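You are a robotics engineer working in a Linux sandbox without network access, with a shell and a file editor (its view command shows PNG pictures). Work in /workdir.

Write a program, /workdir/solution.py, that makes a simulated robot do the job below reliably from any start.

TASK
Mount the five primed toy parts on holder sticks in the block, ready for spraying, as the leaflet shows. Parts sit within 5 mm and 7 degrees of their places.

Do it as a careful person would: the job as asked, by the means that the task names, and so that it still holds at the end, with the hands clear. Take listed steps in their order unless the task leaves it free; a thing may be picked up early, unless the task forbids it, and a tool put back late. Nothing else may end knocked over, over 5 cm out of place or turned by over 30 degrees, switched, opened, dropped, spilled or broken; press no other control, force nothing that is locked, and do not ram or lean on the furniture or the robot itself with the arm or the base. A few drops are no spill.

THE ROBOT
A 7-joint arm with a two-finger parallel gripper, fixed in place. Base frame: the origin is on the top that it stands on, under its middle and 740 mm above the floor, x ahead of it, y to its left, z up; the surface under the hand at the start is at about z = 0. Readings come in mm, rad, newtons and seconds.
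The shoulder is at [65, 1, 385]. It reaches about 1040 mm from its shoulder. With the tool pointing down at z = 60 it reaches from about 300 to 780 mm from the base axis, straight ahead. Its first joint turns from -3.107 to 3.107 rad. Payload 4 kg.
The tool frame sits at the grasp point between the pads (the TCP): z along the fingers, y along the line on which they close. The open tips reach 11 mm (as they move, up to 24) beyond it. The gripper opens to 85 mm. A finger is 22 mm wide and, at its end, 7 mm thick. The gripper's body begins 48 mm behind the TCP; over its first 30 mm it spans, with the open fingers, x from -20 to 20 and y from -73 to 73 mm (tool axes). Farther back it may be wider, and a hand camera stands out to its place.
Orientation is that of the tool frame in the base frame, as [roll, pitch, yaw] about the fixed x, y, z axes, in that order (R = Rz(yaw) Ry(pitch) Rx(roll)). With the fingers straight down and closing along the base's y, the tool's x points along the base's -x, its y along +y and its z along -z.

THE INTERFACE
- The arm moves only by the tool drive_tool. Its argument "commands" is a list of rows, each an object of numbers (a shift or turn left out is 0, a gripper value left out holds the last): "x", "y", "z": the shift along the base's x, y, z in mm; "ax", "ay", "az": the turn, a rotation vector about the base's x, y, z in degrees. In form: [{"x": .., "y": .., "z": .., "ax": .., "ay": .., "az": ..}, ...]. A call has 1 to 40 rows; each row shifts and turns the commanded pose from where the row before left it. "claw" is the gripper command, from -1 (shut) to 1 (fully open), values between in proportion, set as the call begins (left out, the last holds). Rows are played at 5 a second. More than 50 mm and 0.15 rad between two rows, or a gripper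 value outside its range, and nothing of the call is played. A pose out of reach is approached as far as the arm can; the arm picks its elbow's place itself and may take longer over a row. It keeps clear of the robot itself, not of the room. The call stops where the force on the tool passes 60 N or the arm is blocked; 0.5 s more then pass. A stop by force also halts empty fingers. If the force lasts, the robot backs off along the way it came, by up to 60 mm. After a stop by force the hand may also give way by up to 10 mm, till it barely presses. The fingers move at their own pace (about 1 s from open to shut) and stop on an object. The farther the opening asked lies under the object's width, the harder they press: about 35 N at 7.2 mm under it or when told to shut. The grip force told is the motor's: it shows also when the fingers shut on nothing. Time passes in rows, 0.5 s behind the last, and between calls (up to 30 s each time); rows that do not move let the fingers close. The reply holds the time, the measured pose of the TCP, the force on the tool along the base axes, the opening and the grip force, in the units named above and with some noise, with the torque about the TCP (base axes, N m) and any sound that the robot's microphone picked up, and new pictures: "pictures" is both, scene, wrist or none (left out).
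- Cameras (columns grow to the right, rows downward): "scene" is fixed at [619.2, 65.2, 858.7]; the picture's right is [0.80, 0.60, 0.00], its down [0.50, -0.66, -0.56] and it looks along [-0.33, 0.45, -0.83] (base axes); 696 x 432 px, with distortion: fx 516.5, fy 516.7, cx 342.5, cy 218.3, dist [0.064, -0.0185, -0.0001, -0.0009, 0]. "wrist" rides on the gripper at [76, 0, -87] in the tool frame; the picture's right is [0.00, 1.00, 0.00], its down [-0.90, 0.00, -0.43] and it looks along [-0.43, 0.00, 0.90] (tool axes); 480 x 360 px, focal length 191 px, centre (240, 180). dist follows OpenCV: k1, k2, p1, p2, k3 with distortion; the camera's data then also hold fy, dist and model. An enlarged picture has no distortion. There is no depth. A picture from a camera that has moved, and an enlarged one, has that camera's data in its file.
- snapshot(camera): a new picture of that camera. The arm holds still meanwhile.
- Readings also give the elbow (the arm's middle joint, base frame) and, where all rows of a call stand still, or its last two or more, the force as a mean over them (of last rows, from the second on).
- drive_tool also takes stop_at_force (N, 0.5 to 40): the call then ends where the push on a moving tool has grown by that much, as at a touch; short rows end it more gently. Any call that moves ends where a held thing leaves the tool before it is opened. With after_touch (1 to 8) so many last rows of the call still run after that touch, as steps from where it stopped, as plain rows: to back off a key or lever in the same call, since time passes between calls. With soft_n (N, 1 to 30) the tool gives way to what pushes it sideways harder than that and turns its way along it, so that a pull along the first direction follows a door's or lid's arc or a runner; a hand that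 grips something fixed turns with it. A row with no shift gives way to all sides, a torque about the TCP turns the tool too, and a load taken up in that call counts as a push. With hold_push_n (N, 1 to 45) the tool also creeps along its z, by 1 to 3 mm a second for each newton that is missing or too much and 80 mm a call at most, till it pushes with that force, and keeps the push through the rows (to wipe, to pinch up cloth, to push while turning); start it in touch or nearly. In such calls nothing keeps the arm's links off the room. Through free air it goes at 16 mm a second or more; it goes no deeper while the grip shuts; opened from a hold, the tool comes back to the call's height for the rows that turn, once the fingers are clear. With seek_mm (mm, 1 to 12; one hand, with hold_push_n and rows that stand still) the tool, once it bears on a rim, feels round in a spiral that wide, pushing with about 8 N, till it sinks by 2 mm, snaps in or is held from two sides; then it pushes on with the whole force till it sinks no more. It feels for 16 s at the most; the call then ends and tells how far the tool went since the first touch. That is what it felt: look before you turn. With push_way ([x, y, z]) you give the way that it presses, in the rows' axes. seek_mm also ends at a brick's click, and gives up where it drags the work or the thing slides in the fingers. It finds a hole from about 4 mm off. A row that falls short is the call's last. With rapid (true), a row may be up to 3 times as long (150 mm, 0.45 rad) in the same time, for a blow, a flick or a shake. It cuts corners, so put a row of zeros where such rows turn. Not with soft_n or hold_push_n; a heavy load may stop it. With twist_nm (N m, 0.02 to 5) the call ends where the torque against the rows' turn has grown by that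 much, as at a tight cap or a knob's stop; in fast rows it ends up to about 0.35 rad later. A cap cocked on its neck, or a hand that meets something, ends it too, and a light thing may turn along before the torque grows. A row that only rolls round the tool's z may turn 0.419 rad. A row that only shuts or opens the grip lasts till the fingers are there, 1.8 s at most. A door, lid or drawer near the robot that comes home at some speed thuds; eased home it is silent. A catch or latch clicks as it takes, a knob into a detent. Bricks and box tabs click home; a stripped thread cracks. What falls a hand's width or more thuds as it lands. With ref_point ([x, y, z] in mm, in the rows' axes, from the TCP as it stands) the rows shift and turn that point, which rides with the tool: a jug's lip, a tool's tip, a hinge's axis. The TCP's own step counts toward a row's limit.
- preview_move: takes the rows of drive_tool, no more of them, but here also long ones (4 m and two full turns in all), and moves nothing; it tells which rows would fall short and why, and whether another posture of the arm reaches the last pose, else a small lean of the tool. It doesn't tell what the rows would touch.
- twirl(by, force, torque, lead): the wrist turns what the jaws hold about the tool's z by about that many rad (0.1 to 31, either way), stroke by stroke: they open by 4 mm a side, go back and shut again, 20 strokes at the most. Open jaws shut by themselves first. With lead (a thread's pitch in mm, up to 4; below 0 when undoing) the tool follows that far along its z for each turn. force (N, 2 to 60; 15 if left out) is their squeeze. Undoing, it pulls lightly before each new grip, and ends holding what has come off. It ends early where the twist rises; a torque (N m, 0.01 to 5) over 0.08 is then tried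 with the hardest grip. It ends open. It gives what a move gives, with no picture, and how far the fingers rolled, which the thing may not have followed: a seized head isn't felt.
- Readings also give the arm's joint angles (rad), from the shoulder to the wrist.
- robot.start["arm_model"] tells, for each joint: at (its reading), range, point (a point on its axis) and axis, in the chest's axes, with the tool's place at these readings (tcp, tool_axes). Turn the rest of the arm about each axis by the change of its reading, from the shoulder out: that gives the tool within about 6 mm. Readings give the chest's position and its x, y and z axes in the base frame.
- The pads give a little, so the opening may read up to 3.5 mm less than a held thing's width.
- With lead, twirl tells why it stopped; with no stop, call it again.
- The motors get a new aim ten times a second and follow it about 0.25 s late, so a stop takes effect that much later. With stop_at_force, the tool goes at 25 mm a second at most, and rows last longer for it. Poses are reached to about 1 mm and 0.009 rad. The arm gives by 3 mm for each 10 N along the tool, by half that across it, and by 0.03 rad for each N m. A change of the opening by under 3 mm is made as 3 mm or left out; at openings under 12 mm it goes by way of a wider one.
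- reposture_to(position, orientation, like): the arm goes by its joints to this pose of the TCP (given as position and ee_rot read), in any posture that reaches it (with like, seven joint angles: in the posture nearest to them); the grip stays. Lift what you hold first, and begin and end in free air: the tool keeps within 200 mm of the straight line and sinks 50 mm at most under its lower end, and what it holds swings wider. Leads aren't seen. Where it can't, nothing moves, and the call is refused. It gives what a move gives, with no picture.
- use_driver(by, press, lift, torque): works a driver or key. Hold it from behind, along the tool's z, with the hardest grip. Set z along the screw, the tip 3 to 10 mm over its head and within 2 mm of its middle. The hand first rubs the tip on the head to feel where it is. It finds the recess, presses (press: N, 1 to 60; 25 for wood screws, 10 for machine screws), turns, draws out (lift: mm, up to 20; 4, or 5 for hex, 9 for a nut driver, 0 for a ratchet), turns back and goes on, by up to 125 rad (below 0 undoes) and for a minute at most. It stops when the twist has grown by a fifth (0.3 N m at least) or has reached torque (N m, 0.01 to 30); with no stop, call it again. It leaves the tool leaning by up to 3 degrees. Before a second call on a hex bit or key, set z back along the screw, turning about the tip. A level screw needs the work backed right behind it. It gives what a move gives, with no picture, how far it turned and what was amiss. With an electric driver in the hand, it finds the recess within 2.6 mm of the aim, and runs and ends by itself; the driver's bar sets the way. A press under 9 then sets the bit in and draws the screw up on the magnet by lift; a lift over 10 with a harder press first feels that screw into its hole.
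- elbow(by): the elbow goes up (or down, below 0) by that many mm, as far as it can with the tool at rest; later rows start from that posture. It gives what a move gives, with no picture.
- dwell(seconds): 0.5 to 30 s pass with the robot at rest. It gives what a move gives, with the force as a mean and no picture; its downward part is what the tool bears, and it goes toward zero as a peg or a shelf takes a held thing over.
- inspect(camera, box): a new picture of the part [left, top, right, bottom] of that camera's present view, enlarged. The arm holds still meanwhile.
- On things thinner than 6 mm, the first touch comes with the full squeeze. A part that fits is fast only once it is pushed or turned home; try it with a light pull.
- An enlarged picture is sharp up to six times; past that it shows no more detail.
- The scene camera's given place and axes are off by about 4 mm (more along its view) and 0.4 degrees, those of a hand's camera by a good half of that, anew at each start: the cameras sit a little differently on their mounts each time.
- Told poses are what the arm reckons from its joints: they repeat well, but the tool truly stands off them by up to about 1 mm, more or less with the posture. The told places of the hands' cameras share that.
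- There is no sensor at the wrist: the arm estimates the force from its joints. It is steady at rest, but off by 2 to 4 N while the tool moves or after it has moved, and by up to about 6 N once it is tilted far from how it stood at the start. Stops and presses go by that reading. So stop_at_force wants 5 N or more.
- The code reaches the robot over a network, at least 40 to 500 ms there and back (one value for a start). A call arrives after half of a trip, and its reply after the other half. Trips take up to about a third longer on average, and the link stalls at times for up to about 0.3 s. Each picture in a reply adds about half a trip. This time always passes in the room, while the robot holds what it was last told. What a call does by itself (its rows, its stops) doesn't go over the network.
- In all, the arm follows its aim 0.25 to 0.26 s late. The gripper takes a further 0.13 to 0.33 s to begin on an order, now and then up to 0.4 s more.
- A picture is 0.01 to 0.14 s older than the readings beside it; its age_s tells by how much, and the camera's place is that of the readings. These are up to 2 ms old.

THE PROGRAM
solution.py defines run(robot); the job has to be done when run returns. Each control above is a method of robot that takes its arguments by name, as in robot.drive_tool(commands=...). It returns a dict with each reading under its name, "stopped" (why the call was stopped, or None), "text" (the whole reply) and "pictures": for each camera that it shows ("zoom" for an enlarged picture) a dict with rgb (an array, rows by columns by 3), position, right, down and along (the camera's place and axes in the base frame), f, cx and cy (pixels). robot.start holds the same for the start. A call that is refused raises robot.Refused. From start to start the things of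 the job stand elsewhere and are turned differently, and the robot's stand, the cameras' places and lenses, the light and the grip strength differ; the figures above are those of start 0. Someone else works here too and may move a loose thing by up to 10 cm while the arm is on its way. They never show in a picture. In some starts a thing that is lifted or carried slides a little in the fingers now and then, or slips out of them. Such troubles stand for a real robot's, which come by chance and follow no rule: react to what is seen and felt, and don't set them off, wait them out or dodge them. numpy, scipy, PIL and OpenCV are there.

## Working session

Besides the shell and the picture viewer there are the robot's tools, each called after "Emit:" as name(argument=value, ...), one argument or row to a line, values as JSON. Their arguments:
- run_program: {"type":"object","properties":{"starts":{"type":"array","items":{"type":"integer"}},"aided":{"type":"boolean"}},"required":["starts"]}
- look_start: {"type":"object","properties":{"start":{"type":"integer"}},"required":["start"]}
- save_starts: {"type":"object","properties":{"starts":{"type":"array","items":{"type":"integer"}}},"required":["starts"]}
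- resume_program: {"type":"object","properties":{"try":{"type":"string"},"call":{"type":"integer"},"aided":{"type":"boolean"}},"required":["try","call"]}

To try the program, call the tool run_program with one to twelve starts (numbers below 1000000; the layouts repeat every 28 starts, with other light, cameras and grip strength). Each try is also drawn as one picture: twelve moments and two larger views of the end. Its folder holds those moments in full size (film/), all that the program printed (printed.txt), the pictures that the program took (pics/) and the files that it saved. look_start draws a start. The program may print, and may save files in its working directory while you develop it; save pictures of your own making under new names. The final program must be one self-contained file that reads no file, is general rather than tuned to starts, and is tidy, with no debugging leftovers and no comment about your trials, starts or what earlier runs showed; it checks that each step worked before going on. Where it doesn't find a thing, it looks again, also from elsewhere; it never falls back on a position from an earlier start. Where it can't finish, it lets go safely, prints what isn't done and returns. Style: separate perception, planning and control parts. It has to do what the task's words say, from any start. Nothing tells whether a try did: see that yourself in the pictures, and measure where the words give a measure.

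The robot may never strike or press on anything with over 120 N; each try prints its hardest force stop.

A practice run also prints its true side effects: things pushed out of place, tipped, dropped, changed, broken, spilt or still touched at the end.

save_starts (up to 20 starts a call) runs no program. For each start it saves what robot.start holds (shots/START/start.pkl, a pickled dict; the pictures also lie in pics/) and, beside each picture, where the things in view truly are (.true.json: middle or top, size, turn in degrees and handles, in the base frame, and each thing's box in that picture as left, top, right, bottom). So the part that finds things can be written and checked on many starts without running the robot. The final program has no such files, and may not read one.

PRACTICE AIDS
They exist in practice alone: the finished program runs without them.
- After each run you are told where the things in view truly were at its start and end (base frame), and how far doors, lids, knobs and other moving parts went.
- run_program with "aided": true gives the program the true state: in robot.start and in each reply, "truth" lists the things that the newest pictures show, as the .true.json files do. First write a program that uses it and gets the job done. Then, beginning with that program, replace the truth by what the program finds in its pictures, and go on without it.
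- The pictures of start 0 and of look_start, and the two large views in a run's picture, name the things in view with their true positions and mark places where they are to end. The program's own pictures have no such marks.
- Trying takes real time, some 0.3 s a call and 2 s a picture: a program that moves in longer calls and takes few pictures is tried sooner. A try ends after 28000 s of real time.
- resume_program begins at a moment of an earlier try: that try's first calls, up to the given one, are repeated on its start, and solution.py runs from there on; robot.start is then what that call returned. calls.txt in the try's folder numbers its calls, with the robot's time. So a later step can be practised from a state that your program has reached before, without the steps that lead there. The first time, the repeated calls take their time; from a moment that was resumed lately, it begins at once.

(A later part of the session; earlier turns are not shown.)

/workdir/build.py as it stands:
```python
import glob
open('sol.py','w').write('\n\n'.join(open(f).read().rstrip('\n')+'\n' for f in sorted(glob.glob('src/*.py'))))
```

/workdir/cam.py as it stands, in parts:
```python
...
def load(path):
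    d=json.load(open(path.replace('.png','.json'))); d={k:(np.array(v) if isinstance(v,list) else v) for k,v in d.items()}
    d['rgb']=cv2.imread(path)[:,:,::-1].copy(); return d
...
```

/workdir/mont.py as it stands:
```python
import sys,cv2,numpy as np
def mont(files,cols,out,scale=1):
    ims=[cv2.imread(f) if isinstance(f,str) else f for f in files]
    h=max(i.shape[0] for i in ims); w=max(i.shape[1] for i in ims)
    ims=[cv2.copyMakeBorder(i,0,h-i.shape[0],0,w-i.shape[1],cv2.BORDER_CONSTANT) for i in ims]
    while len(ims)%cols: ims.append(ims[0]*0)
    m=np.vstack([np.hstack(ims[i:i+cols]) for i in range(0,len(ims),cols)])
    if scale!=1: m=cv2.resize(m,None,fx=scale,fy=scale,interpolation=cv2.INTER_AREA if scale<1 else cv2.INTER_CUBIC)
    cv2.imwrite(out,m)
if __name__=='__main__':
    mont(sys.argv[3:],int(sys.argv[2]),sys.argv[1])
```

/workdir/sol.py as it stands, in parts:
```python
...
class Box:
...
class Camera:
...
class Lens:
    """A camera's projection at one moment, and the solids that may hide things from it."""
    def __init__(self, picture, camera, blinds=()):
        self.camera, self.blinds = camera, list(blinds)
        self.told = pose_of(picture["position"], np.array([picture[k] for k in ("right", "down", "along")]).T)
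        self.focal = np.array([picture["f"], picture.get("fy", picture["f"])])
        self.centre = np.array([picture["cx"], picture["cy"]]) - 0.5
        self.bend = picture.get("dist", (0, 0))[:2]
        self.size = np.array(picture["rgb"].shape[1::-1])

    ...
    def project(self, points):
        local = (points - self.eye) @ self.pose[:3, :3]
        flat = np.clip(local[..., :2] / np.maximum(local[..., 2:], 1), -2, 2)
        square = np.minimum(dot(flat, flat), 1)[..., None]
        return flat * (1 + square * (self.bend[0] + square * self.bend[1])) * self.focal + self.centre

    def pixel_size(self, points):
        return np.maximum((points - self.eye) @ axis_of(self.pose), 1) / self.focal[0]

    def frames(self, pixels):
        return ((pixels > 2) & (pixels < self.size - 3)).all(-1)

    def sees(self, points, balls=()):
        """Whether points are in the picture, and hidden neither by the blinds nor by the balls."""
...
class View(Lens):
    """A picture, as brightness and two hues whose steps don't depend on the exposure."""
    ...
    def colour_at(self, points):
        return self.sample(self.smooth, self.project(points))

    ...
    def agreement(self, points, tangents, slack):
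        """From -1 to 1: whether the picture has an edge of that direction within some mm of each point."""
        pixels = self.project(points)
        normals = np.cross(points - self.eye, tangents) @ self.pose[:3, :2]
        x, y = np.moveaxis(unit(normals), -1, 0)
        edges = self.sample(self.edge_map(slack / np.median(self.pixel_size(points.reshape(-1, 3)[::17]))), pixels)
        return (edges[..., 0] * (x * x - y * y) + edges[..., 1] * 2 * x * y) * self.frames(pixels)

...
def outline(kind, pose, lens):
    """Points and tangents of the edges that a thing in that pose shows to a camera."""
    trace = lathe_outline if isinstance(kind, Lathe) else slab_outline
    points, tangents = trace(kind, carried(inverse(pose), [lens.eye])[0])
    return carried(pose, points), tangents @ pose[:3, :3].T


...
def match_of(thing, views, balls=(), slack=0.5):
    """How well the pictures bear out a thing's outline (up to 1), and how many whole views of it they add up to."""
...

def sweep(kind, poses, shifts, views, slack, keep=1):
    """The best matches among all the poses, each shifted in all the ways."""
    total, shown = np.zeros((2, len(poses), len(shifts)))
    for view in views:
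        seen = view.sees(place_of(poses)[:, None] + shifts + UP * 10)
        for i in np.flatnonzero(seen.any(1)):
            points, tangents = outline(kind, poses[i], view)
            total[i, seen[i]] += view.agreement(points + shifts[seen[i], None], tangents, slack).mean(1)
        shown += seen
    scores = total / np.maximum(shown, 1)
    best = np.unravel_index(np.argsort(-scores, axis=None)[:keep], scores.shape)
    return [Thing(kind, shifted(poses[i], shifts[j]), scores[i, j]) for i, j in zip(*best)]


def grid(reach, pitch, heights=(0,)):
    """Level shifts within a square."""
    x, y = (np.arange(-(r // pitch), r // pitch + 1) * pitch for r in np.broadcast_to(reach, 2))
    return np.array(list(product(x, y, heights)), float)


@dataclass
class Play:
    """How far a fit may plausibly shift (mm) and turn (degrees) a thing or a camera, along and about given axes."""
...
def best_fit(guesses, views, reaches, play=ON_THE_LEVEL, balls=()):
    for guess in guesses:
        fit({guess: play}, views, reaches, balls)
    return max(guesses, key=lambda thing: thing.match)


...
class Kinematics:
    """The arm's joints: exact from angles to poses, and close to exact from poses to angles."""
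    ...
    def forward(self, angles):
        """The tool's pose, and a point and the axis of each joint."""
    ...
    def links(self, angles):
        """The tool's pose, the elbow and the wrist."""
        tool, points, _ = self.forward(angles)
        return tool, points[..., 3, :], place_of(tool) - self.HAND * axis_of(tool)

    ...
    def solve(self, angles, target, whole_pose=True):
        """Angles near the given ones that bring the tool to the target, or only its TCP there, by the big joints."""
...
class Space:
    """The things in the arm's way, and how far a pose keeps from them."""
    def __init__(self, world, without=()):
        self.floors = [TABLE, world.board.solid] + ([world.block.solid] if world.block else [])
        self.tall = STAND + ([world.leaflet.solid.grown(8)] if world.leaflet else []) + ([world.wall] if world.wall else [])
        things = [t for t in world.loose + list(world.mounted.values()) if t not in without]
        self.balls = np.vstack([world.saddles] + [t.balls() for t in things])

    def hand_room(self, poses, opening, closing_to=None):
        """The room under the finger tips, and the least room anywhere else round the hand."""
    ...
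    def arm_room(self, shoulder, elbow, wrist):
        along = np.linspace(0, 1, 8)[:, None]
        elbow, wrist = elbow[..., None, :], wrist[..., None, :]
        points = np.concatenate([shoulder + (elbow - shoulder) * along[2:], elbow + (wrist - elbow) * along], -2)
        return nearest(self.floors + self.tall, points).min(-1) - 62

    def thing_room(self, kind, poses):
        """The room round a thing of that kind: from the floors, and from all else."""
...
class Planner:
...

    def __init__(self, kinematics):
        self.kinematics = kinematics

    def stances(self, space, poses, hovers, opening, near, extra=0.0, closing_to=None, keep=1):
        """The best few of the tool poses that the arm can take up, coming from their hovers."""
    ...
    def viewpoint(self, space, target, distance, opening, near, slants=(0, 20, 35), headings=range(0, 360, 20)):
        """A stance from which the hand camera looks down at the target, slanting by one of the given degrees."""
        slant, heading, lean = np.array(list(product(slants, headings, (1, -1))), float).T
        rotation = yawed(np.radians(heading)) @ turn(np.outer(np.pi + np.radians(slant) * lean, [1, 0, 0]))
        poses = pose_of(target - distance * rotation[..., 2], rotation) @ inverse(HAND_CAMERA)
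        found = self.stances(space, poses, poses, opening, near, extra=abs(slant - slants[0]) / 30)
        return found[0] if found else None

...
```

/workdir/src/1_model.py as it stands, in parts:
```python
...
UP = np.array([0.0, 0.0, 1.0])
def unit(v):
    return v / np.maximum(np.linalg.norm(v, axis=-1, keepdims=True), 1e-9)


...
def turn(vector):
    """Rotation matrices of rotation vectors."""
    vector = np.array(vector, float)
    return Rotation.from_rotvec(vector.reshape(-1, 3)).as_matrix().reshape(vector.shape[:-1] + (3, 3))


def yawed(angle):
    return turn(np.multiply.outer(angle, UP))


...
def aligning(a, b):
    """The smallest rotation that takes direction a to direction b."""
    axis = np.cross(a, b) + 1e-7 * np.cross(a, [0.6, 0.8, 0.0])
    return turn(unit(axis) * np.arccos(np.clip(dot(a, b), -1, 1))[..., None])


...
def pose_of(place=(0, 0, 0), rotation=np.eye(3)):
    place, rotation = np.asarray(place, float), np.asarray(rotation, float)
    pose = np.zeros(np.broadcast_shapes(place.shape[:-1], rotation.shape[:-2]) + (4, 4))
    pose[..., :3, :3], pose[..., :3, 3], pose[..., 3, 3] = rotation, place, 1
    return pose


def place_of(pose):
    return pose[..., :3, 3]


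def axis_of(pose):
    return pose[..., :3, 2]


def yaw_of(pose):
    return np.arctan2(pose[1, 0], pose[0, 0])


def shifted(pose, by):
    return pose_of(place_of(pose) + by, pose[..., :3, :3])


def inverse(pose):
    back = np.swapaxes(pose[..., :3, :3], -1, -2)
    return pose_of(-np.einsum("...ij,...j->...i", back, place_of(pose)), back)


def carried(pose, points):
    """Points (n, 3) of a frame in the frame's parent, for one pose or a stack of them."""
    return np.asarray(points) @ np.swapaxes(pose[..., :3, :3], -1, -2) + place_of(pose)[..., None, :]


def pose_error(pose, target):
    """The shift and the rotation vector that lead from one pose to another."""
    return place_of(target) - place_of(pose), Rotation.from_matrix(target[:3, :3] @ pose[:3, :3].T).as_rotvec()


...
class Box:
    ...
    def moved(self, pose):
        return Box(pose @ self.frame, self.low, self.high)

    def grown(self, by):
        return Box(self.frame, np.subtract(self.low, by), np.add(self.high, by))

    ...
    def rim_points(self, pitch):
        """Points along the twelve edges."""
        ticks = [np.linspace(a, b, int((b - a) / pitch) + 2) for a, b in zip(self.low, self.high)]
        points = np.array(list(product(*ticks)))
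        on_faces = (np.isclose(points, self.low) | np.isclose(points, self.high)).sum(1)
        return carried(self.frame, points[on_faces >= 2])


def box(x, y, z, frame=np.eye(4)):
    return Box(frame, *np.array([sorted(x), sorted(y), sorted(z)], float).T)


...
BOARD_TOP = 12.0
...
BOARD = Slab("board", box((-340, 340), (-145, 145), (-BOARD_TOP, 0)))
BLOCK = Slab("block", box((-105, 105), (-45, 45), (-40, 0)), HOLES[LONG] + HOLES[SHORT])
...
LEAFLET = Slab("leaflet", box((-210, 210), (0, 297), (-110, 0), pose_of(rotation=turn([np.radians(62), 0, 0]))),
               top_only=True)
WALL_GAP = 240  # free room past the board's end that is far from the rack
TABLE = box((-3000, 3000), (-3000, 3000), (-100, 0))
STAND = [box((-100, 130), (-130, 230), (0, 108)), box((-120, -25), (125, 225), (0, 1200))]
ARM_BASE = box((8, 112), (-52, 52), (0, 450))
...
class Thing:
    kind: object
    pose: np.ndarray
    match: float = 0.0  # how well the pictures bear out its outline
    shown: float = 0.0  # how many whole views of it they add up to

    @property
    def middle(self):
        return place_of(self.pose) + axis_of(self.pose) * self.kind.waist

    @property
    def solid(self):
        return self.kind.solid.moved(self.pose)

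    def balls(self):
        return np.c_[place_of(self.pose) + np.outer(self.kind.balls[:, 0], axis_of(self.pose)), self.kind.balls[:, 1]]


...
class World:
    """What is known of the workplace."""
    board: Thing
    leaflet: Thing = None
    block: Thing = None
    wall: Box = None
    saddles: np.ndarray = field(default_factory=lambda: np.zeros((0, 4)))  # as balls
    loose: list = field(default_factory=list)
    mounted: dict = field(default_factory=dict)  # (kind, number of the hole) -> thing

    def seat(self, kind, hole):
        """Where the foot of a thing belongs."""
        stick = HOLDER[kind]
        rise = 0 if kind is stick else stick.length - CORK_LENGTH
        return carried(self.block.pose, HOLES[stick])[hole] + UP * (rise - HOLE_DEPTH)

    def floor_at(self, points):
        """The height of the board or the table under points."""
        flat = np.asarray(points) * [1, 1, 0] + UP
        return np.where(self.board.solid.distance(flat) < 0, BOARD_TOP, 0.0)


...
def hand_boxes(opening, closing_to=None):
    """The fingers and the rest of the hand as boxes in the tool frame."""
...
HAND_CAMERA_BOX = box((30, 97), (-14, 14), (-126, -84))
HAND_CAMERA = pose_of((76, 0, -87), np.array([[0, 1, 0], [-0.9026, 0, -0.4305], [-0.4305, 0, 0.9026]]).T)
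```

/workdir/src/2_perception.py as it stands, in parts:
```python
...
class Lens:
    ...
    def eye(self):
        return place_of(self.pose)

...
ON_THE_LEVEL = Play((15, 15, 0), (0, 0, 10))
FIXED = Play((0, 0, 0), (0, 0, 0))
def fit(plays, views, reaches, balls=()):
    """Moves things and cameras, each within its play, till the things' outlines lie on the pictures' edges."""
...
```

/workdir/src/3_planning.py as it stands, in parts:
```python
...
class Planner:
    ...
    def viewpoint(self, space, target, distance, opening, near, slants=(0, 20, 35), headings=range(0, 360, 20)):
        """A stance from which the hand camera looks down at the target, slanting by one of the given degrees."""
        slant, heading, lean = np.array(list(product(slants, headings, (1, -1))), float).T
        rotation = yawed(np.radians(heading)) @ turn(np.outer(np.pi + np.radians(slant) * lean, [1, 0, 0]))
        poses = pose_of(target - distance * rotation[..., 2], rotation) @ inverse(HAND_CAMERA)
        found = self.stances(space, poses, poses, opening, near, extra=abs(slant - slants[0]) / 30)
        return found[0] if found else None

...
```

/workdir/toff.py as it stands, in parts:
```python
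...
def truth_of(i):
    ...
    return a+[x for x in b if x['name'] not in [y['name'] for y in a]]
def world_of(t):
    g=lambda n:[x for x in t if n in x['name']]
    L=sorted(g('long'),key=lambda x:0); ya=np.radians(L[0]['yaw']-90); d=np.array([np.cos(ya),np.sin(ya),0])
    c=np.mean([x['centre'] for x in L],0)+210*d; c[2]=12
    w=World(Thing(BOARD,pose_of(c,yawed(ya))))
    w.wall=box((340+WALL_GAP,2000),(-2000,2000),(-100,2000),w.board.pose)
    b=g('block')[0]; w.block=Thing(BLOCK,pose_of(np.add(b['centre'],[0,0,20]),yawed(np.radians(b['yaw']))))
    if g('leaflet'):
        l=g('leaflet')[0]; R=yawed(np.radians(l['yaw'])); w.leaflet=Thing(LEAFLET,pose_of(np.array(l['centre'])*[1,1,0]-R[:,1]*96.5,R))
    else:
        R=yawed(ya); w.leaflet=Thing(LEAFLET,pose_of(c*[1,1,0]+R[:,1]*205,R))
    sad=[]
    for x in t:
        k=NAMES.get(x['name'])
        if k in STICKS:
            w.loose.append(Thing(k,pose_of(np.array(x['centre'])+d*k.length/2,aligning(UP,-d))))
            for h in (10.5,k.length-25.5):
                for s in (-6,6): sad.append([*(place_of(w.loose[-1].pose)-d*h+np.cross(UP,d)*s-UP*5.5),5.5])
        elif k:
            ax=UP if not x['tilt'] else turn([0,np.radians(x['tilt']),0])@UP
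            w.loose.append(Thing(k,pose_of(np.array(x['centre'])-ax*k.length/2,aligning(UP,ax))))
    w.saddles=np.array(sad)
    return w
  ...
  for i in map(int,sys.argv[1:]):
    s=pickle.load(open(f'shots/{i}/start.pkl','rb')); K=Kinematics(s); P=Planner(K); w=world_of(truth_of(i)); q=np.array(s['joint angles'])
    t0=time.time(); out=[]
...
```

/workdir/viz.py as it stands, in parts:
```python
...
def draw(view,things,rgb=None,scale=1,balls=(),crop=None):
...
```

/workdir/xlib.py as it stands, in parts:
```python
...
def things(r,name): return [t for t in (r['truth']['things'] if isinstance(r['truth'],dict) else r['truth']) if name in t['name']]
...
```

```bash
cd /workdir && python3 - <<'EOF'
p='/workdir/src/2_perception.py'; s=open(p).read()
a=s.index('def sweep('); b=s.index('def grid(')
s=s[:a]+'''def sweep(kind, poses, shifts, views, slack, keep=1):
    """The best matches among all the poses, each shifted in all the ways."""
    total, shown = np.zeros((2, len(poses), len(shifts)))
    for view, (i, pose) in product(views, enumerate(poses)):
        framed = np.flatnonzero(view.frames(view.project(Thing(kind, pose).middle + shifts), margin=-150))
        if len(framed):
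            points, tangents = outline(kind, pose, view)
            points = points + shifts[framed, None]
            if len(shifts) * len(poses) < 200:
                seen = view.sees(points)
            else:
                seen = view.frames(view.project(points)) & view.sees(points.mean(1, keepdims=True) + UP * 3)
            total[i, framed] += (view.agreement(points, tangents, slack) * seen).mean(1)
            shown[i, framed] += seen.mean(1)
    scores = total / (shown + 0.5)
    best = np.unravel_index(np.argsort(-scores, axis=None)[:keep], scores.shape)
    return [Thing(kind, shifted(poses[i], shifts[j]), scores[i, j]) for i, j in zip(*best)]


'''+s[b:]
s=s.replace('''    def frames(self, pixels):
        return ((pixels > 2) & (pixels < self.size - 3)).all(-1)''','''    def frames(self, pixels, margin=2):
        x, y = np.moveaxis(pixels, -1, 0)
        return (x > margin) & (y > margin) & (x < self.size[0] - 1 - margin) & (y < self.size[1] - 1 - margin)''')
s=s.replace('''        return (edges[..., 0] * (x * x - y * y) + edges[..., 1] * 2 * x * y) * self.frames(pixels)''','''        return edges[..., 0] * (x * x - y * y) + edges[..., 1] * 2 * x * y''')
s+='''

def all_round(pitch, span=360):
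    return yawed(np.radians(np.arange(0, span, pitch)))


def find_board(views):
    guesses = sweep(BOARD, pose_of(UP * BOARD_TOP, all_round(4, 180)), grid(900, 25), views, 12, keep=6)
    return best_fit(guesses, views, (25, 15, 8, 4, 2))


def find_block(views, board):
    places = grid((360, 170), 10) @ board.pose[:3, :3].T
    guesses = sweep(BLOCK, pose_of(place_of(board.pose) + UP * 40, all_round(8)), places, views, 5, keep=4)
    guesses += [Thing(BLOCK, guess.pose @ pose_of(rotation=yawed(np.pi))) for guess in guesses]
    return best_fit(guesses, views, (12, 8, 4, 2, 1))


def board_colour(view, board):
    spots = carried(board.pose, grid((320, 130), 20))
    seen = view.sees(spots)
    return np.median(view.colour_at(spots[seen] if seen.any() else spots), 0)


def find_leaflet(views, board):
    """The leaflet is a sheet of that size that is paler than the board and not darker."""
    face = carried(LEAFLET.solid.frame, grid((200, 140), 40) + [0, 148, 0])
    woods = [board_colour(view, board) for view in views]

    def paper_share(thing):
        spots = carried(thing.pose, face)
        steps = np.vstack([(view.colour_at(spots) - wood)[view.sees(spots)] for view, wood in zip(views, woods)])
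        return ((steps[:, 0] > -0.08) & (steps[:, 2] < -0.2)).sum() / (len(steps) + 10)

    guesses = sweep(LEAFLET, pose_of(place_of(board.pose) * [1, 1, 0], all_round(5)), grid(500, 20), views, 10, keep=200)
    guesses.sort(key=lambda thing: -thing.match - paper_share(thing))
    return best_fit(guesses[:5], views, (25, 15, 8, 4, 2), Play((15, 15, 3), (1, 1, 10)))
'''
open(p,'w').write(s)

p='/workdir/src/3_planning.py'; s=open(p).read()
s=s.replace('''    def __init__(self, kinematics):
        self.kinematics = kinematics

''','''    def __init__(self, kinematics, scene_eye):
        self.kinematics, self.scene_eye = kinematics, scene_eye

''')
s+='''
    def room_along(self, space, angles, opening, held):
        """The tool's places at a series of joint angles, and the least room round arm, hand and held thing there."""
        tools, elbows, wrists = self.kinematics.links(angles)
        rooms = [*space.hand_room(tools, opening), space.arm_room(self.kinematics.shoulder, elbows, wrists)]
        if held:
            rooms += space.thing_room(held.kind, tools @ held.pose)
        return place_of(tools), np.min(rooms, 0)

    def raised(self, angles, height):
        """Angles near the given ones that keep the whole hand above a height."""
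        for _ in range(2):
            tool, _, wrist = self.kinematics.links(angles)
            lowest = min(tool[2, 3], wrist[2] - 40, (tool @ HAND_CAMERA)[2, 3] - 10)
            if lowest < height - 5:
                angles = self.kinematics.solve(angles, shifted(tool, UP * (height - lowest)), whole_pose=False)
        return angles

    def routes(self, space, start, goal, opening, held=None):
        """Ways from one set of joint angles to another, lowest first, as the stops between straight joint moves."""
        ends, end_rooms = self.room_along(space, np.array([start, goal]), opening, held)

        def is_clear(a, b):
            places, rooms = self.room_along(space, np.linspace(a, b, int(abs(b - a).max() / 0.025) + 3), opening, held)
            needed = (end_rooms - 1.5 + 0.12 * np.linalg.norm(places[:, None] - ends, axis=-1)).min(1)
            chord = places[-1] - places[0]
            along = np.clip((places - places[0]) @ chord / (chord @ chord + 1e-6), 0, 1)
            return ((rooms > np.minimum(needed, 22)).all() and places[:, 2].min() > places[[0, -1], 2].min() - 35
                    and np.linalg.norm(places - places[0] - np.outer(along, chord), axis=1).max() < 150)

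        between = np.linspace(start, goal, int(abs(goal - start).max() / 0.6) + 3)
        for height in (0, 140, 190, 240, 300, 360, 430, 520):
            ahead, stops = [self.raised(angles, height) for angles in between] + [goal], [start]
            while ahead:
                farthest = next((i for i in reversed(range(len(ahead))) if is_clear(stops[-1], ahead[i])), None)
                if farthest is None:
                    break
                stops.append(ahead[farthest])
                del ahead[:farthest + 1]
            else:
                yield stops[1:]

    def way_out(self, space, pose, angles, opening):
        """Where to draw the open hand straight back to from among things."""
        options = []
        for way, length in product((UP, unit(UP - axis_of(pose)), -axis_of(pose)), (30, 60, 90)):
            path = shifted(pose, np.outer(np.linspace(0, length, length // 5 + 1), way))
            reached = self.kinematics.forward(self.kinematics.solve(angles, path[-1]))[0]
            rooms = np.minimum(*space.hand_room(path, opening))
            merit = 5 * min(rooms[1:].min() - min(rooms[0], 3), 0) + min(rooms[-1], 20) - length / 30
            options.append((merit - np.linalg.norm(pose_error(reached, path[-1])[0]), path[-1]))
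        return max(options, key=lambda option: option[0])[1]
'''
s=s.replace('''        self.tall = STAND + ([world.leaflet.solid.grown(8)] if world.leaflet else []) + ([world.wall] if world.wall else [])
''','''        self.tall = STAND + world.walls + [world.leaflet.solid.grown(8) if world.leaflet else UNDER_LEAFLET_HEIGHT]
''')
open(p,'w').write(s)

p='/workdir/src/1_model.py'; s=open(p).read()
s=s.replace('''    wall: Box = None
''','''    walls: list = field(default_factory=list)
''')
s=s.replace('''STAND = [''','''UNDER_LEAFLET_HEIGHT = box((-3000, 3000), (-3000, 3000), (-100, 270))
STAND = [''')
open(p,'w').write(s)
p='/workdir/toff.py'; s=open(p).read()
s=s.replace("w.wall=box((340+WALL_GAP,2000),(-2000,2000),(-100,2000),w.board.pose)","w.walls=[box((340+WALL_GAP,2000),(-2000,2000),(-100,2000),w.board.pose)]").replace("P=Planner(K)","P=Planner(K,s['pictures']['scene']['position'])")
open(p,'w').write(s)
EOF
cat > src/4_control.py <<'EOF'
# ======================================================================================================================
# Control
# ======================================================================================================================

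class Trouble(Exception):
    """A step didn't work out."""


class Arm:
    """Moves the arm and the fingers, and keeps their latest readings."""

    def __init__(self, robot):
        self.robot = robot
        self.kinematics = Kinematics(robot.start)
        self.read(robot.start)

    def read(self, reply):
        self.pose = pose_of(reply["position"], Rotation.from_euler("xyz", reply["ee_rot"]).as_matrix())
        self.angles = np.array(reply["joint angles"])
        self.opening, self.stopped = reply["opening"], reply["stopped"]

    def glide(self, target, pace=20.0, **options):
        """Goes straight to a pose nearby, by `pace` mm a row. Returns whether nothing stopped it."""
        shift, rotation = pose_error(self.pose, target)
        count = int(min(max(np.linalg.norm(shift) / pace, np.linalg.norm(rotation) / 0.08) + 1, 38))
        row = dict(zip(("x", "y", "z", "ax", "ay", "az"), map(float, np.r_[shift, np.degrees(rotation)] / count)))
        self.read(self.robot.drive_tool(commands=[row] * count + [{"x": 0.0}], **options))
        return not self.stopped

    def settle(self, target):
        """Goes to a pose nearby and corrects what is left. Returns whether it got there."""
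        for _ in range(3):
            if not self.glide(target):
                return False
            shift, rotation = map(np.linalg.norm, pose_error(self.pose, target))
            if shift < 0.4 and rotation < 0.006:
                break
        return shift < 1.5 and rotation < 0.025

    def swing(self, angles):
        """Moves the joints straight to the angles. Returns whether nothing stopped it."""
        pose = self.kinematics.forward(angles)[0]
        self.read(self.robot.reposture_to(position=place_of(pose).tolist(), like=angles.tolist(),
                                          orientation=Rotation.from_matrix(pose[:3, :3]).as_euler("xyz").tolist()))
        return not self.stopped

    def open_to(self, width):
        self.read(self.robot.drive_tool(commands=[{"x": 0.0}], claw=float(np.clip(width / 42.5 - 1, -1, 1))))

    def solids(self):
        """The hand and the arm as boxes."""
        fingers, rest = hand_boxes(self.opening)
        boxes = [b.moved(self.pose) for b in fingers + rest + [HAND_CAMERA_BOX]]
        joints = [self.kinematics.shoulder, *self.kinematics.links(self.angles)[1:]]
        for a, b in zip(joints, joints[1:]):
            frame = pose_of(a, aligning(UP, unit(b - a)))
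            boxes.append(box((-55, 55), (-55, 55), (-45, np.linalg.norm(b - a) + 45), frame))
        return boxes + [ARM_BASE]


class Eyes:
    """Takes pictures with the two cameras."""

    def __init__(self, robot, arm):
        self.robot, self.arm = robot, arm
        self.scene, self.wrist = Camera("scene"), Camera("wrist")
        self.wrist_mount = inverse(arm.pose) @ self.lens(self.wrist, as_at_start=True).told

    def lens(self, camera, as_at_start=False):
        lens = Lens(self.robot.start["pictures"][camera.name], camera, self.arm.solids())
        if camera is self.wrist and not as_at_start:
            lens.told = self.arm.pose @ self.wrist_mount
        return lens

    def look(self, camera, points=None, margin=15.0):
        """A new picture, enlarged to show the points and some mm round them."""
        lens = self.lens(camera)
        if points is not None:
            pixels, rim = lens.project(points), margin / lens.pixel_size(points)[:, None]
            low, high = np.clip([(pixels - rim).min(0), (pixels + rim).max(0)], 0, lens.size)
            size = lens.size * max(((high - low) / lens.size).max(), 1 / 6)
            if size[0] < 0.93 * lens.size[0]:
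                corner = np.clip((low + high - size) / 2, 0, lens.size - size)
                reply = self.robot.inspect(camera=camera.name, box=np.round([*corner, *corner + size]).astype(int).tolist())
                return View(reply["pictures"]["zoom"], camera, lens.blinds)
        return View(self.robot.snapshot(camera=camera.name)["pictures"][camera.name], camera, lens.blinds)
EOF
cat > collect.py <<'EOF'
import sys; sys.path.insert(0,'/workdir')
from sol import *
import pickle,time
np.set_printoptions(precision=2,suppress=True,linewidth=170)
def run(robot):
    arm=Arm(robot); eyes=Eyes(robot,arm); P=Planner(arm.kinematics,eyes.lens(eyes.scene).eye)
    log=[]
    def look(tag,cam,pts=None,margin=15.):
        rec={}
        orig=View.__init__
        def cap(self,picture,*a,**k): orig(self,picture,*a,**k); rec['p']=picture
        View.__init__=cap
        v=eyes.look(cam,pts,margin); View.__init__=orig
        log.append(dict(tag=tag,cam=cam.name,picture=rec['p'],pose=arm.pose,angles=arm.angles,opening=arm.opening,blinds=[(b.frame,b.low,b.high) for b in v.blinds])); return v
    def travel(st):
        for r in P.routes(Space(w),arm.angles,st.angles,arm.opening):
            for q in r: arm.swing(q)
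            print('stops',len(r),'err',abs(arm.angles-st.angles).max().round(3),pose_error(arm.pose,st.hover)[0]); return
        print('NO ROUTE')
    v=View(robot.start['pictures']['scene'],eyes.scene,arm.solids())
    w=World(find_board([v])); w.block=find_block([v],w.board)
    if arm.pose[2,3]<380: arm.glide(shifted(arm.pose,UP*(380-arm.pose[2,3])),40)
    st=P.viewpoint(Space(w),w.board.middle,470,85,arm.angles); travel(st)
    vs=[look('over',eyes.scene),look('over',eyes.wrist)]
    w.leaflet=find_leaflet(vs,w.board); print('leaflet',w.leaflet.match,w.leaflet.middle)
    for x in (-260,20,300):
        pts=carried(w.board.pose,grid((150,180),30,(0,40))+[x,0,0])
        look('tile',eyes.scene,pts); look('tile',eyes.wrist,pts)
    pts=w.block.solid.rim_points(300)
    look('block',eyes.scene,pts,25)
    h0=np.degrees(np.arctan2(*(arm.pose[:2,1][::-1])))
    for dh,dist,sl in ((0,200,0),(120,260,25),(240,260,25),(180,330,0)):
        st=P.viewpoint(Space(w),w.block.middle,dist,85,arm.angles,slants=(sl,sl+15),headings=h0+dh+np.array([-30,-15,0,15,30]))
        if st: travel(st); look('cal',eyes.wrist,pts,25)
        else: print('no viewpoint',dh)
    pickle.dump(log,open('log.pkl','wb'))
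EOF
python3 build.py && cp collect.py solution.py && python3 -c "import solution"
```

```text
(no output)
```

Emit:
run_program(
  starts=[3,26],
)

```text
start 3: the program ran to its end; ended at 44 s after 19 calls; force stops 0; side effects: none; picture: runs/014_start3/film.png
truly, at the start (base frame, mm): stick block middle [504.0, -43.0, 32.0], turned 94.0 degrees; long holder stick middle [767.0, -78.0, 25.0], turned -135.0 degrees; long holder stick middle [699.0, -146.0, 25.0], turned -135.0 degrees; long holder stick middle [632.0, -214.0, 25.0], turned -135.0 degrees; short holder stick middle [720.0, -99.0, 25.0], turned -135.0 degrees; short holder stick middle [652.0, -167.0, 25.0], turned -135.0 degrees; primed toy head middle [515.0, 234.0, 34.0], turned 168.0 degrees; primed toy head middle [368.0, 291.0, 34.0], turned -31.0 degrees; primed toy head middle [617.0, 98.0, 34.0], turned 159.0 degrees; primed toy body middle [301.0, 181.0, 37.0], turned -20.0 degrees; primed toy body middle [377.0, 398.0, 17.0], turned -114.0 degrees; work board middle [548.0, 0.0, 12.0], turned 135.0 degrees
truly, at the end (base frame, mm): stick block middle [504.0, -43.0, 32.0], turned 94.0 degrees; long holder stick middle [767.0, -78.0, 25.0], turned -135.0 degrees; long holder stick middle [699.0, -146.0, 25.0], turned -135.0 degrees; long holder stick middle [632.0, -214.0, 25.0], turned -135.0 degrees; short holder stick middle [720.0, -99.0, 25.0], turned -135.0 degrees; short holder stick middle [652.0, -167.0, 25.0], turned -135.0 degrees; primed toy head middle [515.0, 234.0, 34.0], turned 168.0 degrees; primed toy head middle [368.0, 291.0, 34.0], turned -31.0 degrees; primed toy head middle [617.0, 98.0, 34.0], turned 159.0 degrees; primed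 toy body middle [301.0, 181.0, 37.0], turned -20.0 degrees; primed toy body middle [377.0, 398.0, 17.0], turned -114.0 degrees; work board middle [548.0, 0.0, 12.0], turned 135.0 degrees; spraying stand leaflet middle [353.0, -240.0, 133.0], turned 141.0 degrees
stops 1 err 0.017 [-0.27 -0.92  0.56]
leaflet 0.7567404608139934 [ 727.21 -402.13   -0.6 ]
stops 1 err 0.024 [-0.82 -1.48  0.46]
stops 1 err 0.028 [-0.52 -1.36  0.08]
stops 1 err 0.016 [-0.68 -1.21  0.38]
stops 1 err 0.026 [ 0.44 -0.99  0.36]

start 26: the program ran to its end; ended at 51 s after 19 calls; force stops 0; side effects: none; picture: runs/014_start26/film.png
truly, at the start (base frame, mm): stick block middle [310.0, 289.0, 32.0], turned 87.0 degrees; long holder stick middle [428.0, 72.0, 25.0], turned 177.0 degrees; long holder stick middle [332.0, 78.0, 25.0], turned 177.0 degrees; long holder stick middle [236.0, 83.0, 25.0], turned 177.0 degrees; short holder stick middle [381.0, 94.0, 25.0], turned 177.0 degrees; short holder stick middle [285.0, 100.0, 25.0], turned 177.0 degrees; primed toy head middle [318.0, 598.0, 34.0], turned 102.0 degrees; primed toy head middle [463.0, 681.0, 17.0], turned -61.0 degrees; primed toy head middle [390.0, 436.0, 34.0], turned -77.0 degrees; primed toy body middle [412.0, 258.0, 37.0], turned 15.0 degrees; primed toy body middle [458.0, 526.0, 37.0], turned -120.0 degrees; work board middle [340.0, 288.0, 12.0], turned 87.0 degrees
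truly, at the end (base frame, mm): stick block middle [310.0, 289.0, 32.0], turned 87.0 degrees; long holder stick middle [428.0, 72.0, 25.0], turned 177.0 degrees; long holder stick middle [332.0, 78.0, 25.0], turned 177.0 degrees; long holder stick middle [236.0, 83.0, 25.0], turned 177.0 degrees; short holder stick middle [381.0, 94.0, 25.0], turned 177.0 degrees; short holder stick middle [285.0, 100.0, 25.0], turned 177.0 degrees; primed toy head middle [318.0, 598.0, 34.0], turned 102.0 degrees; primed toy head middle [463.0, 681.0, 17.0], turned -61.0 degrees; primed toy head middle [390.0, 436.0, 34.0], turned -77.0 degrees; primed toy body middle [412.0, 258.0, 37.0], turned 15.0 degrees; primed toy body middle [458.0, 526.0, 37.0], turned -120.0 degrees; work board middle [340.0, 288.0, 12.0], turned 87.0 degrees; spraying stand leaflet middle [23.0, 466.0, 133.0], turned 84.0 degrees
stops 1 err 0.002 [ 0.84 -1.48 -0.34]
leaflet 0.7537616361953305 [118.58 452.8    2.45]
stops 1 err 0.061 [ 0.57 -1.25  0.16]
stops 1 err 0.012 [ 1.   -1.36  0.48]
stops 1 err 0.014 [ 1.23 -1.03  0.38]
stops 1 err 0.024 [ 0.95 -0.38  0.56]
```

```bash
cd /workdir && cat >> viz.py <<'EOF'
def load_log(path):
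    log=pickle.load(open(path+'/log.pkl','rb')); cams={'scene':Camera('scene'),'wrist':Camera('wrist')}
    for e in log:
        e['view']=View(e['picture'],cams[e['cam']],[Box(*b) for b in e['blinds']])
    return log,cams
EOF
cat > t2.py <<'EOF'
from viz import *
log,cams=load_log('runs/014_start3')
vs=[e['view'] for e in log if e['tag']=='over']
b=find_board(vs[:1]); l=find_leaflet(vs,b); k=find_block(vs[:1],b)
R=yawed(np.radians(141)); t=Thing(LEAFLET,pose_of(np.array([353,-240,0])-R[:,1]*96.5,R)); t.match=match_of(t,vs,slack=10)[0]
ims=[draw(v,[b,l,t]) for v in vs]+[e['view'].rgb[:,:,::-1] for e in log if e['tag']!='over']
mont([cv2.resize(i,(480,int(480*i.shape[0]/i.shape[1])),interpolation=cv2.INTER_AREA) for i in ims[:12]],4,'my/o.png')
EOF
python3 t2.py
```

```text
(no output)
```

View /workdir/my/o.png

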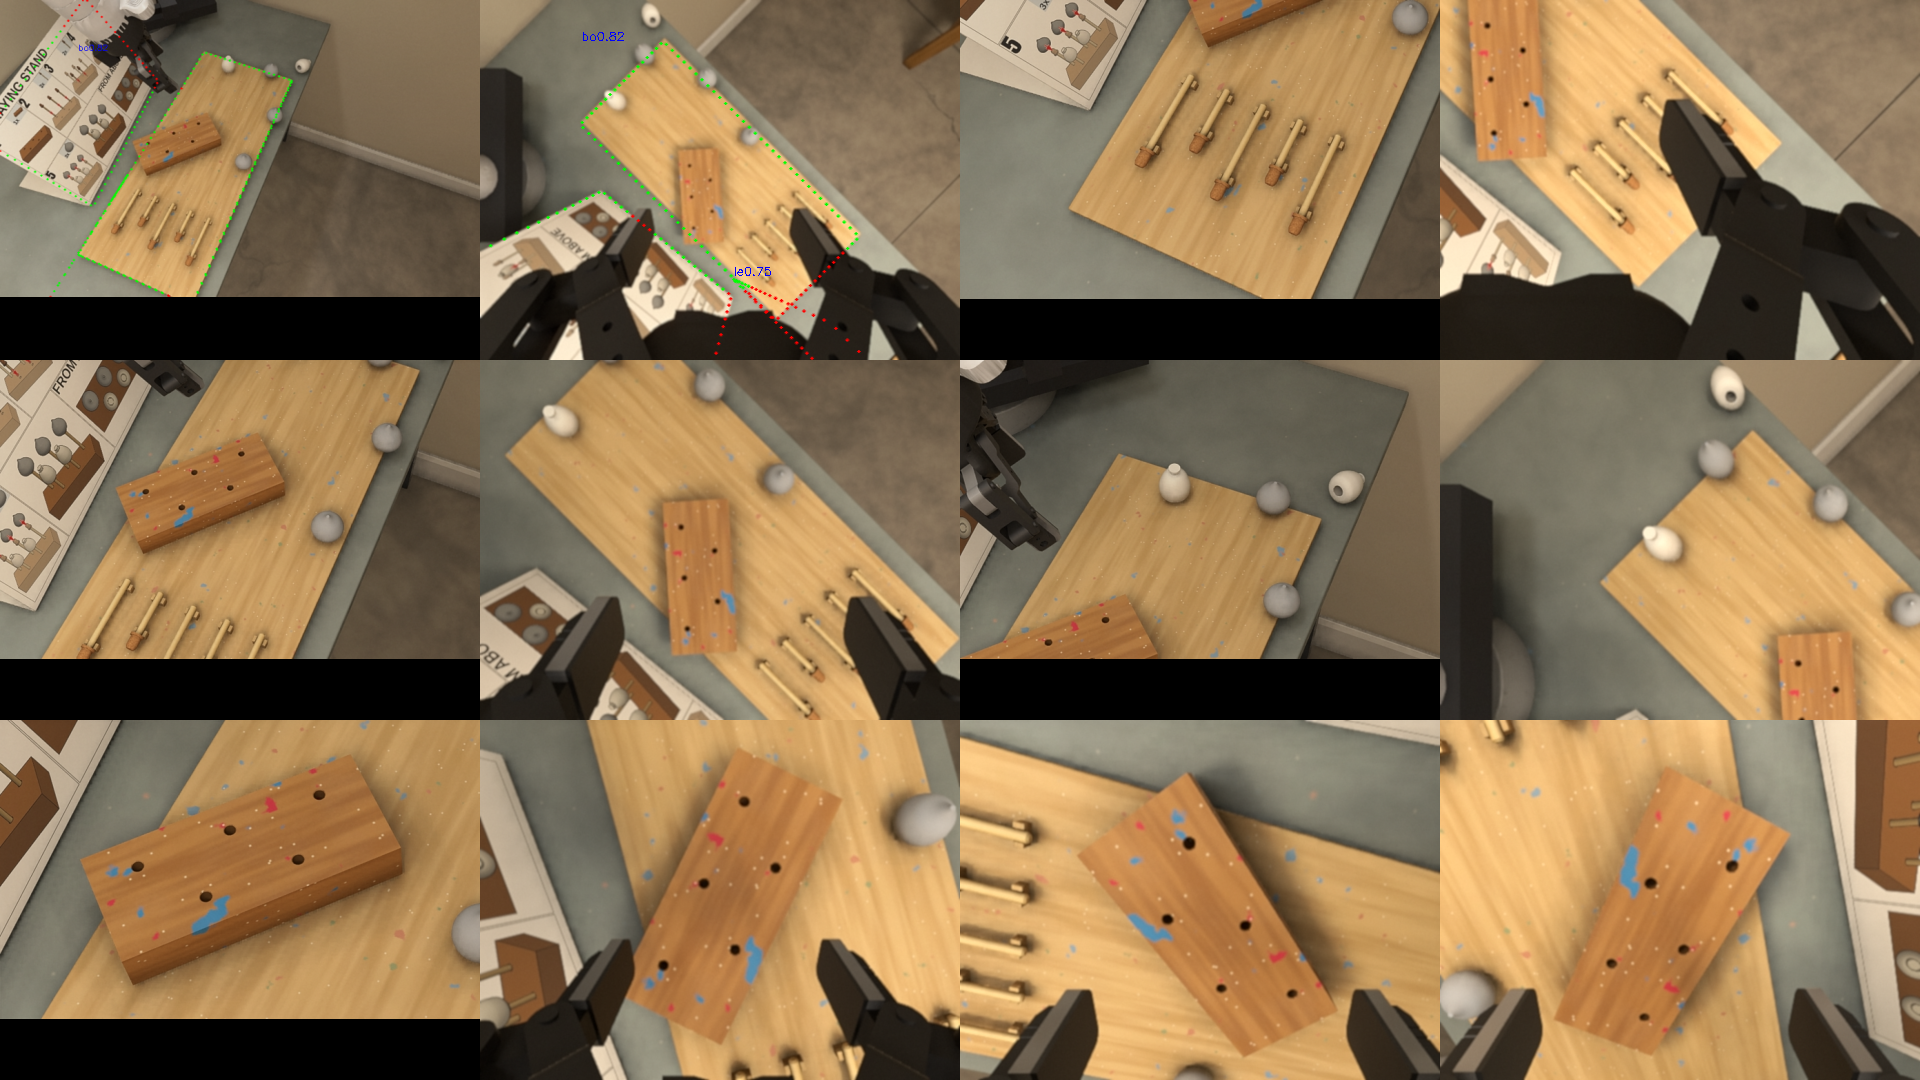

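```bash
cd /workdir && python3 - <<'EOF'
p='/workdir/src/2_perception.py'; s=open(p).read()
a=s.index('    guesses = sweep(LEAFLET')
s=s[:a]+'''    turns = all_round(5)
    turns = turns[turns[:, :, 1] @ unit((board.middle - views[0].eye) * [1, 1, 0]) > 0.1]
    guesses = sweep(LEAFLET, pose_of(place_of(board.pose) * [1, 1, 0], turns), grid(500, 20), views, 10, keep=200)
    guesses = sorted(guesses, key=lambda thing: -thing.match - paper_share(thing))[:5]
    best_fit(guesses, views, (25, 15, 8, 4, 2), Play((15, 15, 3), (1, 1, 10)))
    return max(guesses, key=lambda thing: thing.match + paper_share(thing))
'''
open(p,'w').write(s)
p='/workdir/src/3_planning.py'; s=open(p).read()
s=s.replace('''        poses = pose_of(target - distance * rotation[..., 2], rotation) @ inverse(HAND_CAMERA)''','''        poses = pose_of(target - distance * rotation[..., 2], rotation) @ inverse(SIGHT_PAST_FINGERS)''')
open(p,'w').write(s)
p='/workdir/src/1_model.py'; s=open(p).read()
s=s.rstrip('\n')+'''
SIGHT_PAST_FINGERS = HAND_CAMERA @ pose_of(rotation=turn([np.radians(13), 0, 0]))
'''
open(p,'w').write(s)
p='/workdir/collect.py'; s=open(p).read()
s=s.replace("st=P.viewpoint(Space(w),w.board.middle,470,85,arm.angles); travel(st)","st=P.viewpoint(Space(w),w.board.middle,450,85,arm.angles,headings=np.degrees(yaw_of(w.board.pose))+np.array([0,180,-15,15,165,195])); travel(st)")
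open(p,'w').write(s)
EOF
python3 build.py; cp collect.py solution.py
cat > t3.py <<'EOF'
from viz import *
import sys,time,glob
from toff import truth_of,world_of
def calibrated(run,verbose=True):
    log,cams=load_log(run); n=int(run.split('start')[1])%28; tw=world_of(truth_of(n))
    V=lambda tag,cam=None:[e['view'] for e in log if e['tag'] in tag and cam in (None,e['cam'])]
    b=find_board(V(['over'],'scene')); k=find_block(V(['over'],'scene'),b)
    k=best_fit([k],V(['cal']),(15,8,4,2))
    cv=V(['cal'])
    fit({k:ON_THE_LEVEL,cams['wrist']:Play((2.5,2.5,3.5),(.3,.3,.3))},cv,(4,3,2,1,1,.7))
    fit({k:FIXED,b:ON_THE_LEVEL},V(['over','tile'],'wrist'),(12,6,3,2))
    fit({k:FIXED,b:Play((2,2,0),(0,0,.3)),cams['scene']:Play((4,4,6),(.4,.4,.4))},V(['over','block','tile'],'scene'),(15,10,6,3,2,1,1))
    if verbose:
        print(run,'block',place_of(k.pose)-place_of(tw.block.pose),np.degrees(pose_error(k.pose,tw.block.pose)[1][2]).round(2),'match',[round(float(match_of(k,[v])[0]),2) for v in cv+V(['block'])])
        for c in cams.values(): print('   ',c.name,place_of(c.pose),np.degrees(pose_error(np.eye(4),c.pose)[1]))
        d=[]
        for v in cv+V(['block']):
            t=Thing(BLOCK,k.pose.copy()); fit({t:Play((5,5,5),(0,0,2))},[v],(2,1,1)); d.append((place_of(t.pose)-place_of(k.pose)).round(1).tolist())
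        print('    per view',d)
    return log,cams,b,k,tw,V
if __name__=='__main__':
  for run in sys.argv[1:]:
    log,cams,b,k,tw,V=calibrated(run)
    l=find_leaflet(V(['over']),b); fit({l:Play((15,15,10),(5,5,10))},V(['over']),(10,6,3,2)); print('    leaflet',l.middle,np.degrees(Rotation.from_matrix(l.pose[:3,:3]).as_euler('xyz')),l.match)
  mont([draw(v,[k]) for v in V(['cal','block'])][:4]+[draw(v,[l,b]) for v in V(['over'])],3,'my/o.png')
EOF
python3 t3.py runs/014_start26 runs/014_start3
```

```text
runs/014_start26 block [-0.21  0.48  0.  ] 0.24 match [0.84, 0.83, 0.85, 0.83, 0.82]
    scene [ 0.39 -0.14 -5.19] [-0.3   0.43  0.  ]
    wrist [-0.37 -1.15  0.67] [ 0.    0.14 -0.07]
    per view [[-0.0, -0.0, 0.1], [-0.2, -0.0, -0.1], [-0.0, -0.2, 0.1], [0.3, 0.1, 0.3], [0.7, 0.6, 0.9]]
    leaflet [119.62 455.91   5.93] [-1.82  0.26 84.07] 0.8623071783595377
runs/014_start3 block [0.79 0.49 0.  ] 0.63 match [0.77, 0.79, 0.72, 0.77, 0.83]
    scene [ 3.14 -1.68  3.56] [-0.16  0.15 -0.02]
    wrist [-1.1   0.9   2.36] [ 0.   -0.08  0.05]
    per view [[-0.0, -0.1, -0.2], [0.1, 0.0, -0.3], [0.3, -0.3, 0.3], [-0.2, 0.3, 0.3], [0.7, -0.1, 0.9]]
    leaflet [ 406.88 -171.56   -0.38] [ -3.    -0.61 137.87] 0.6721533245950015
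```

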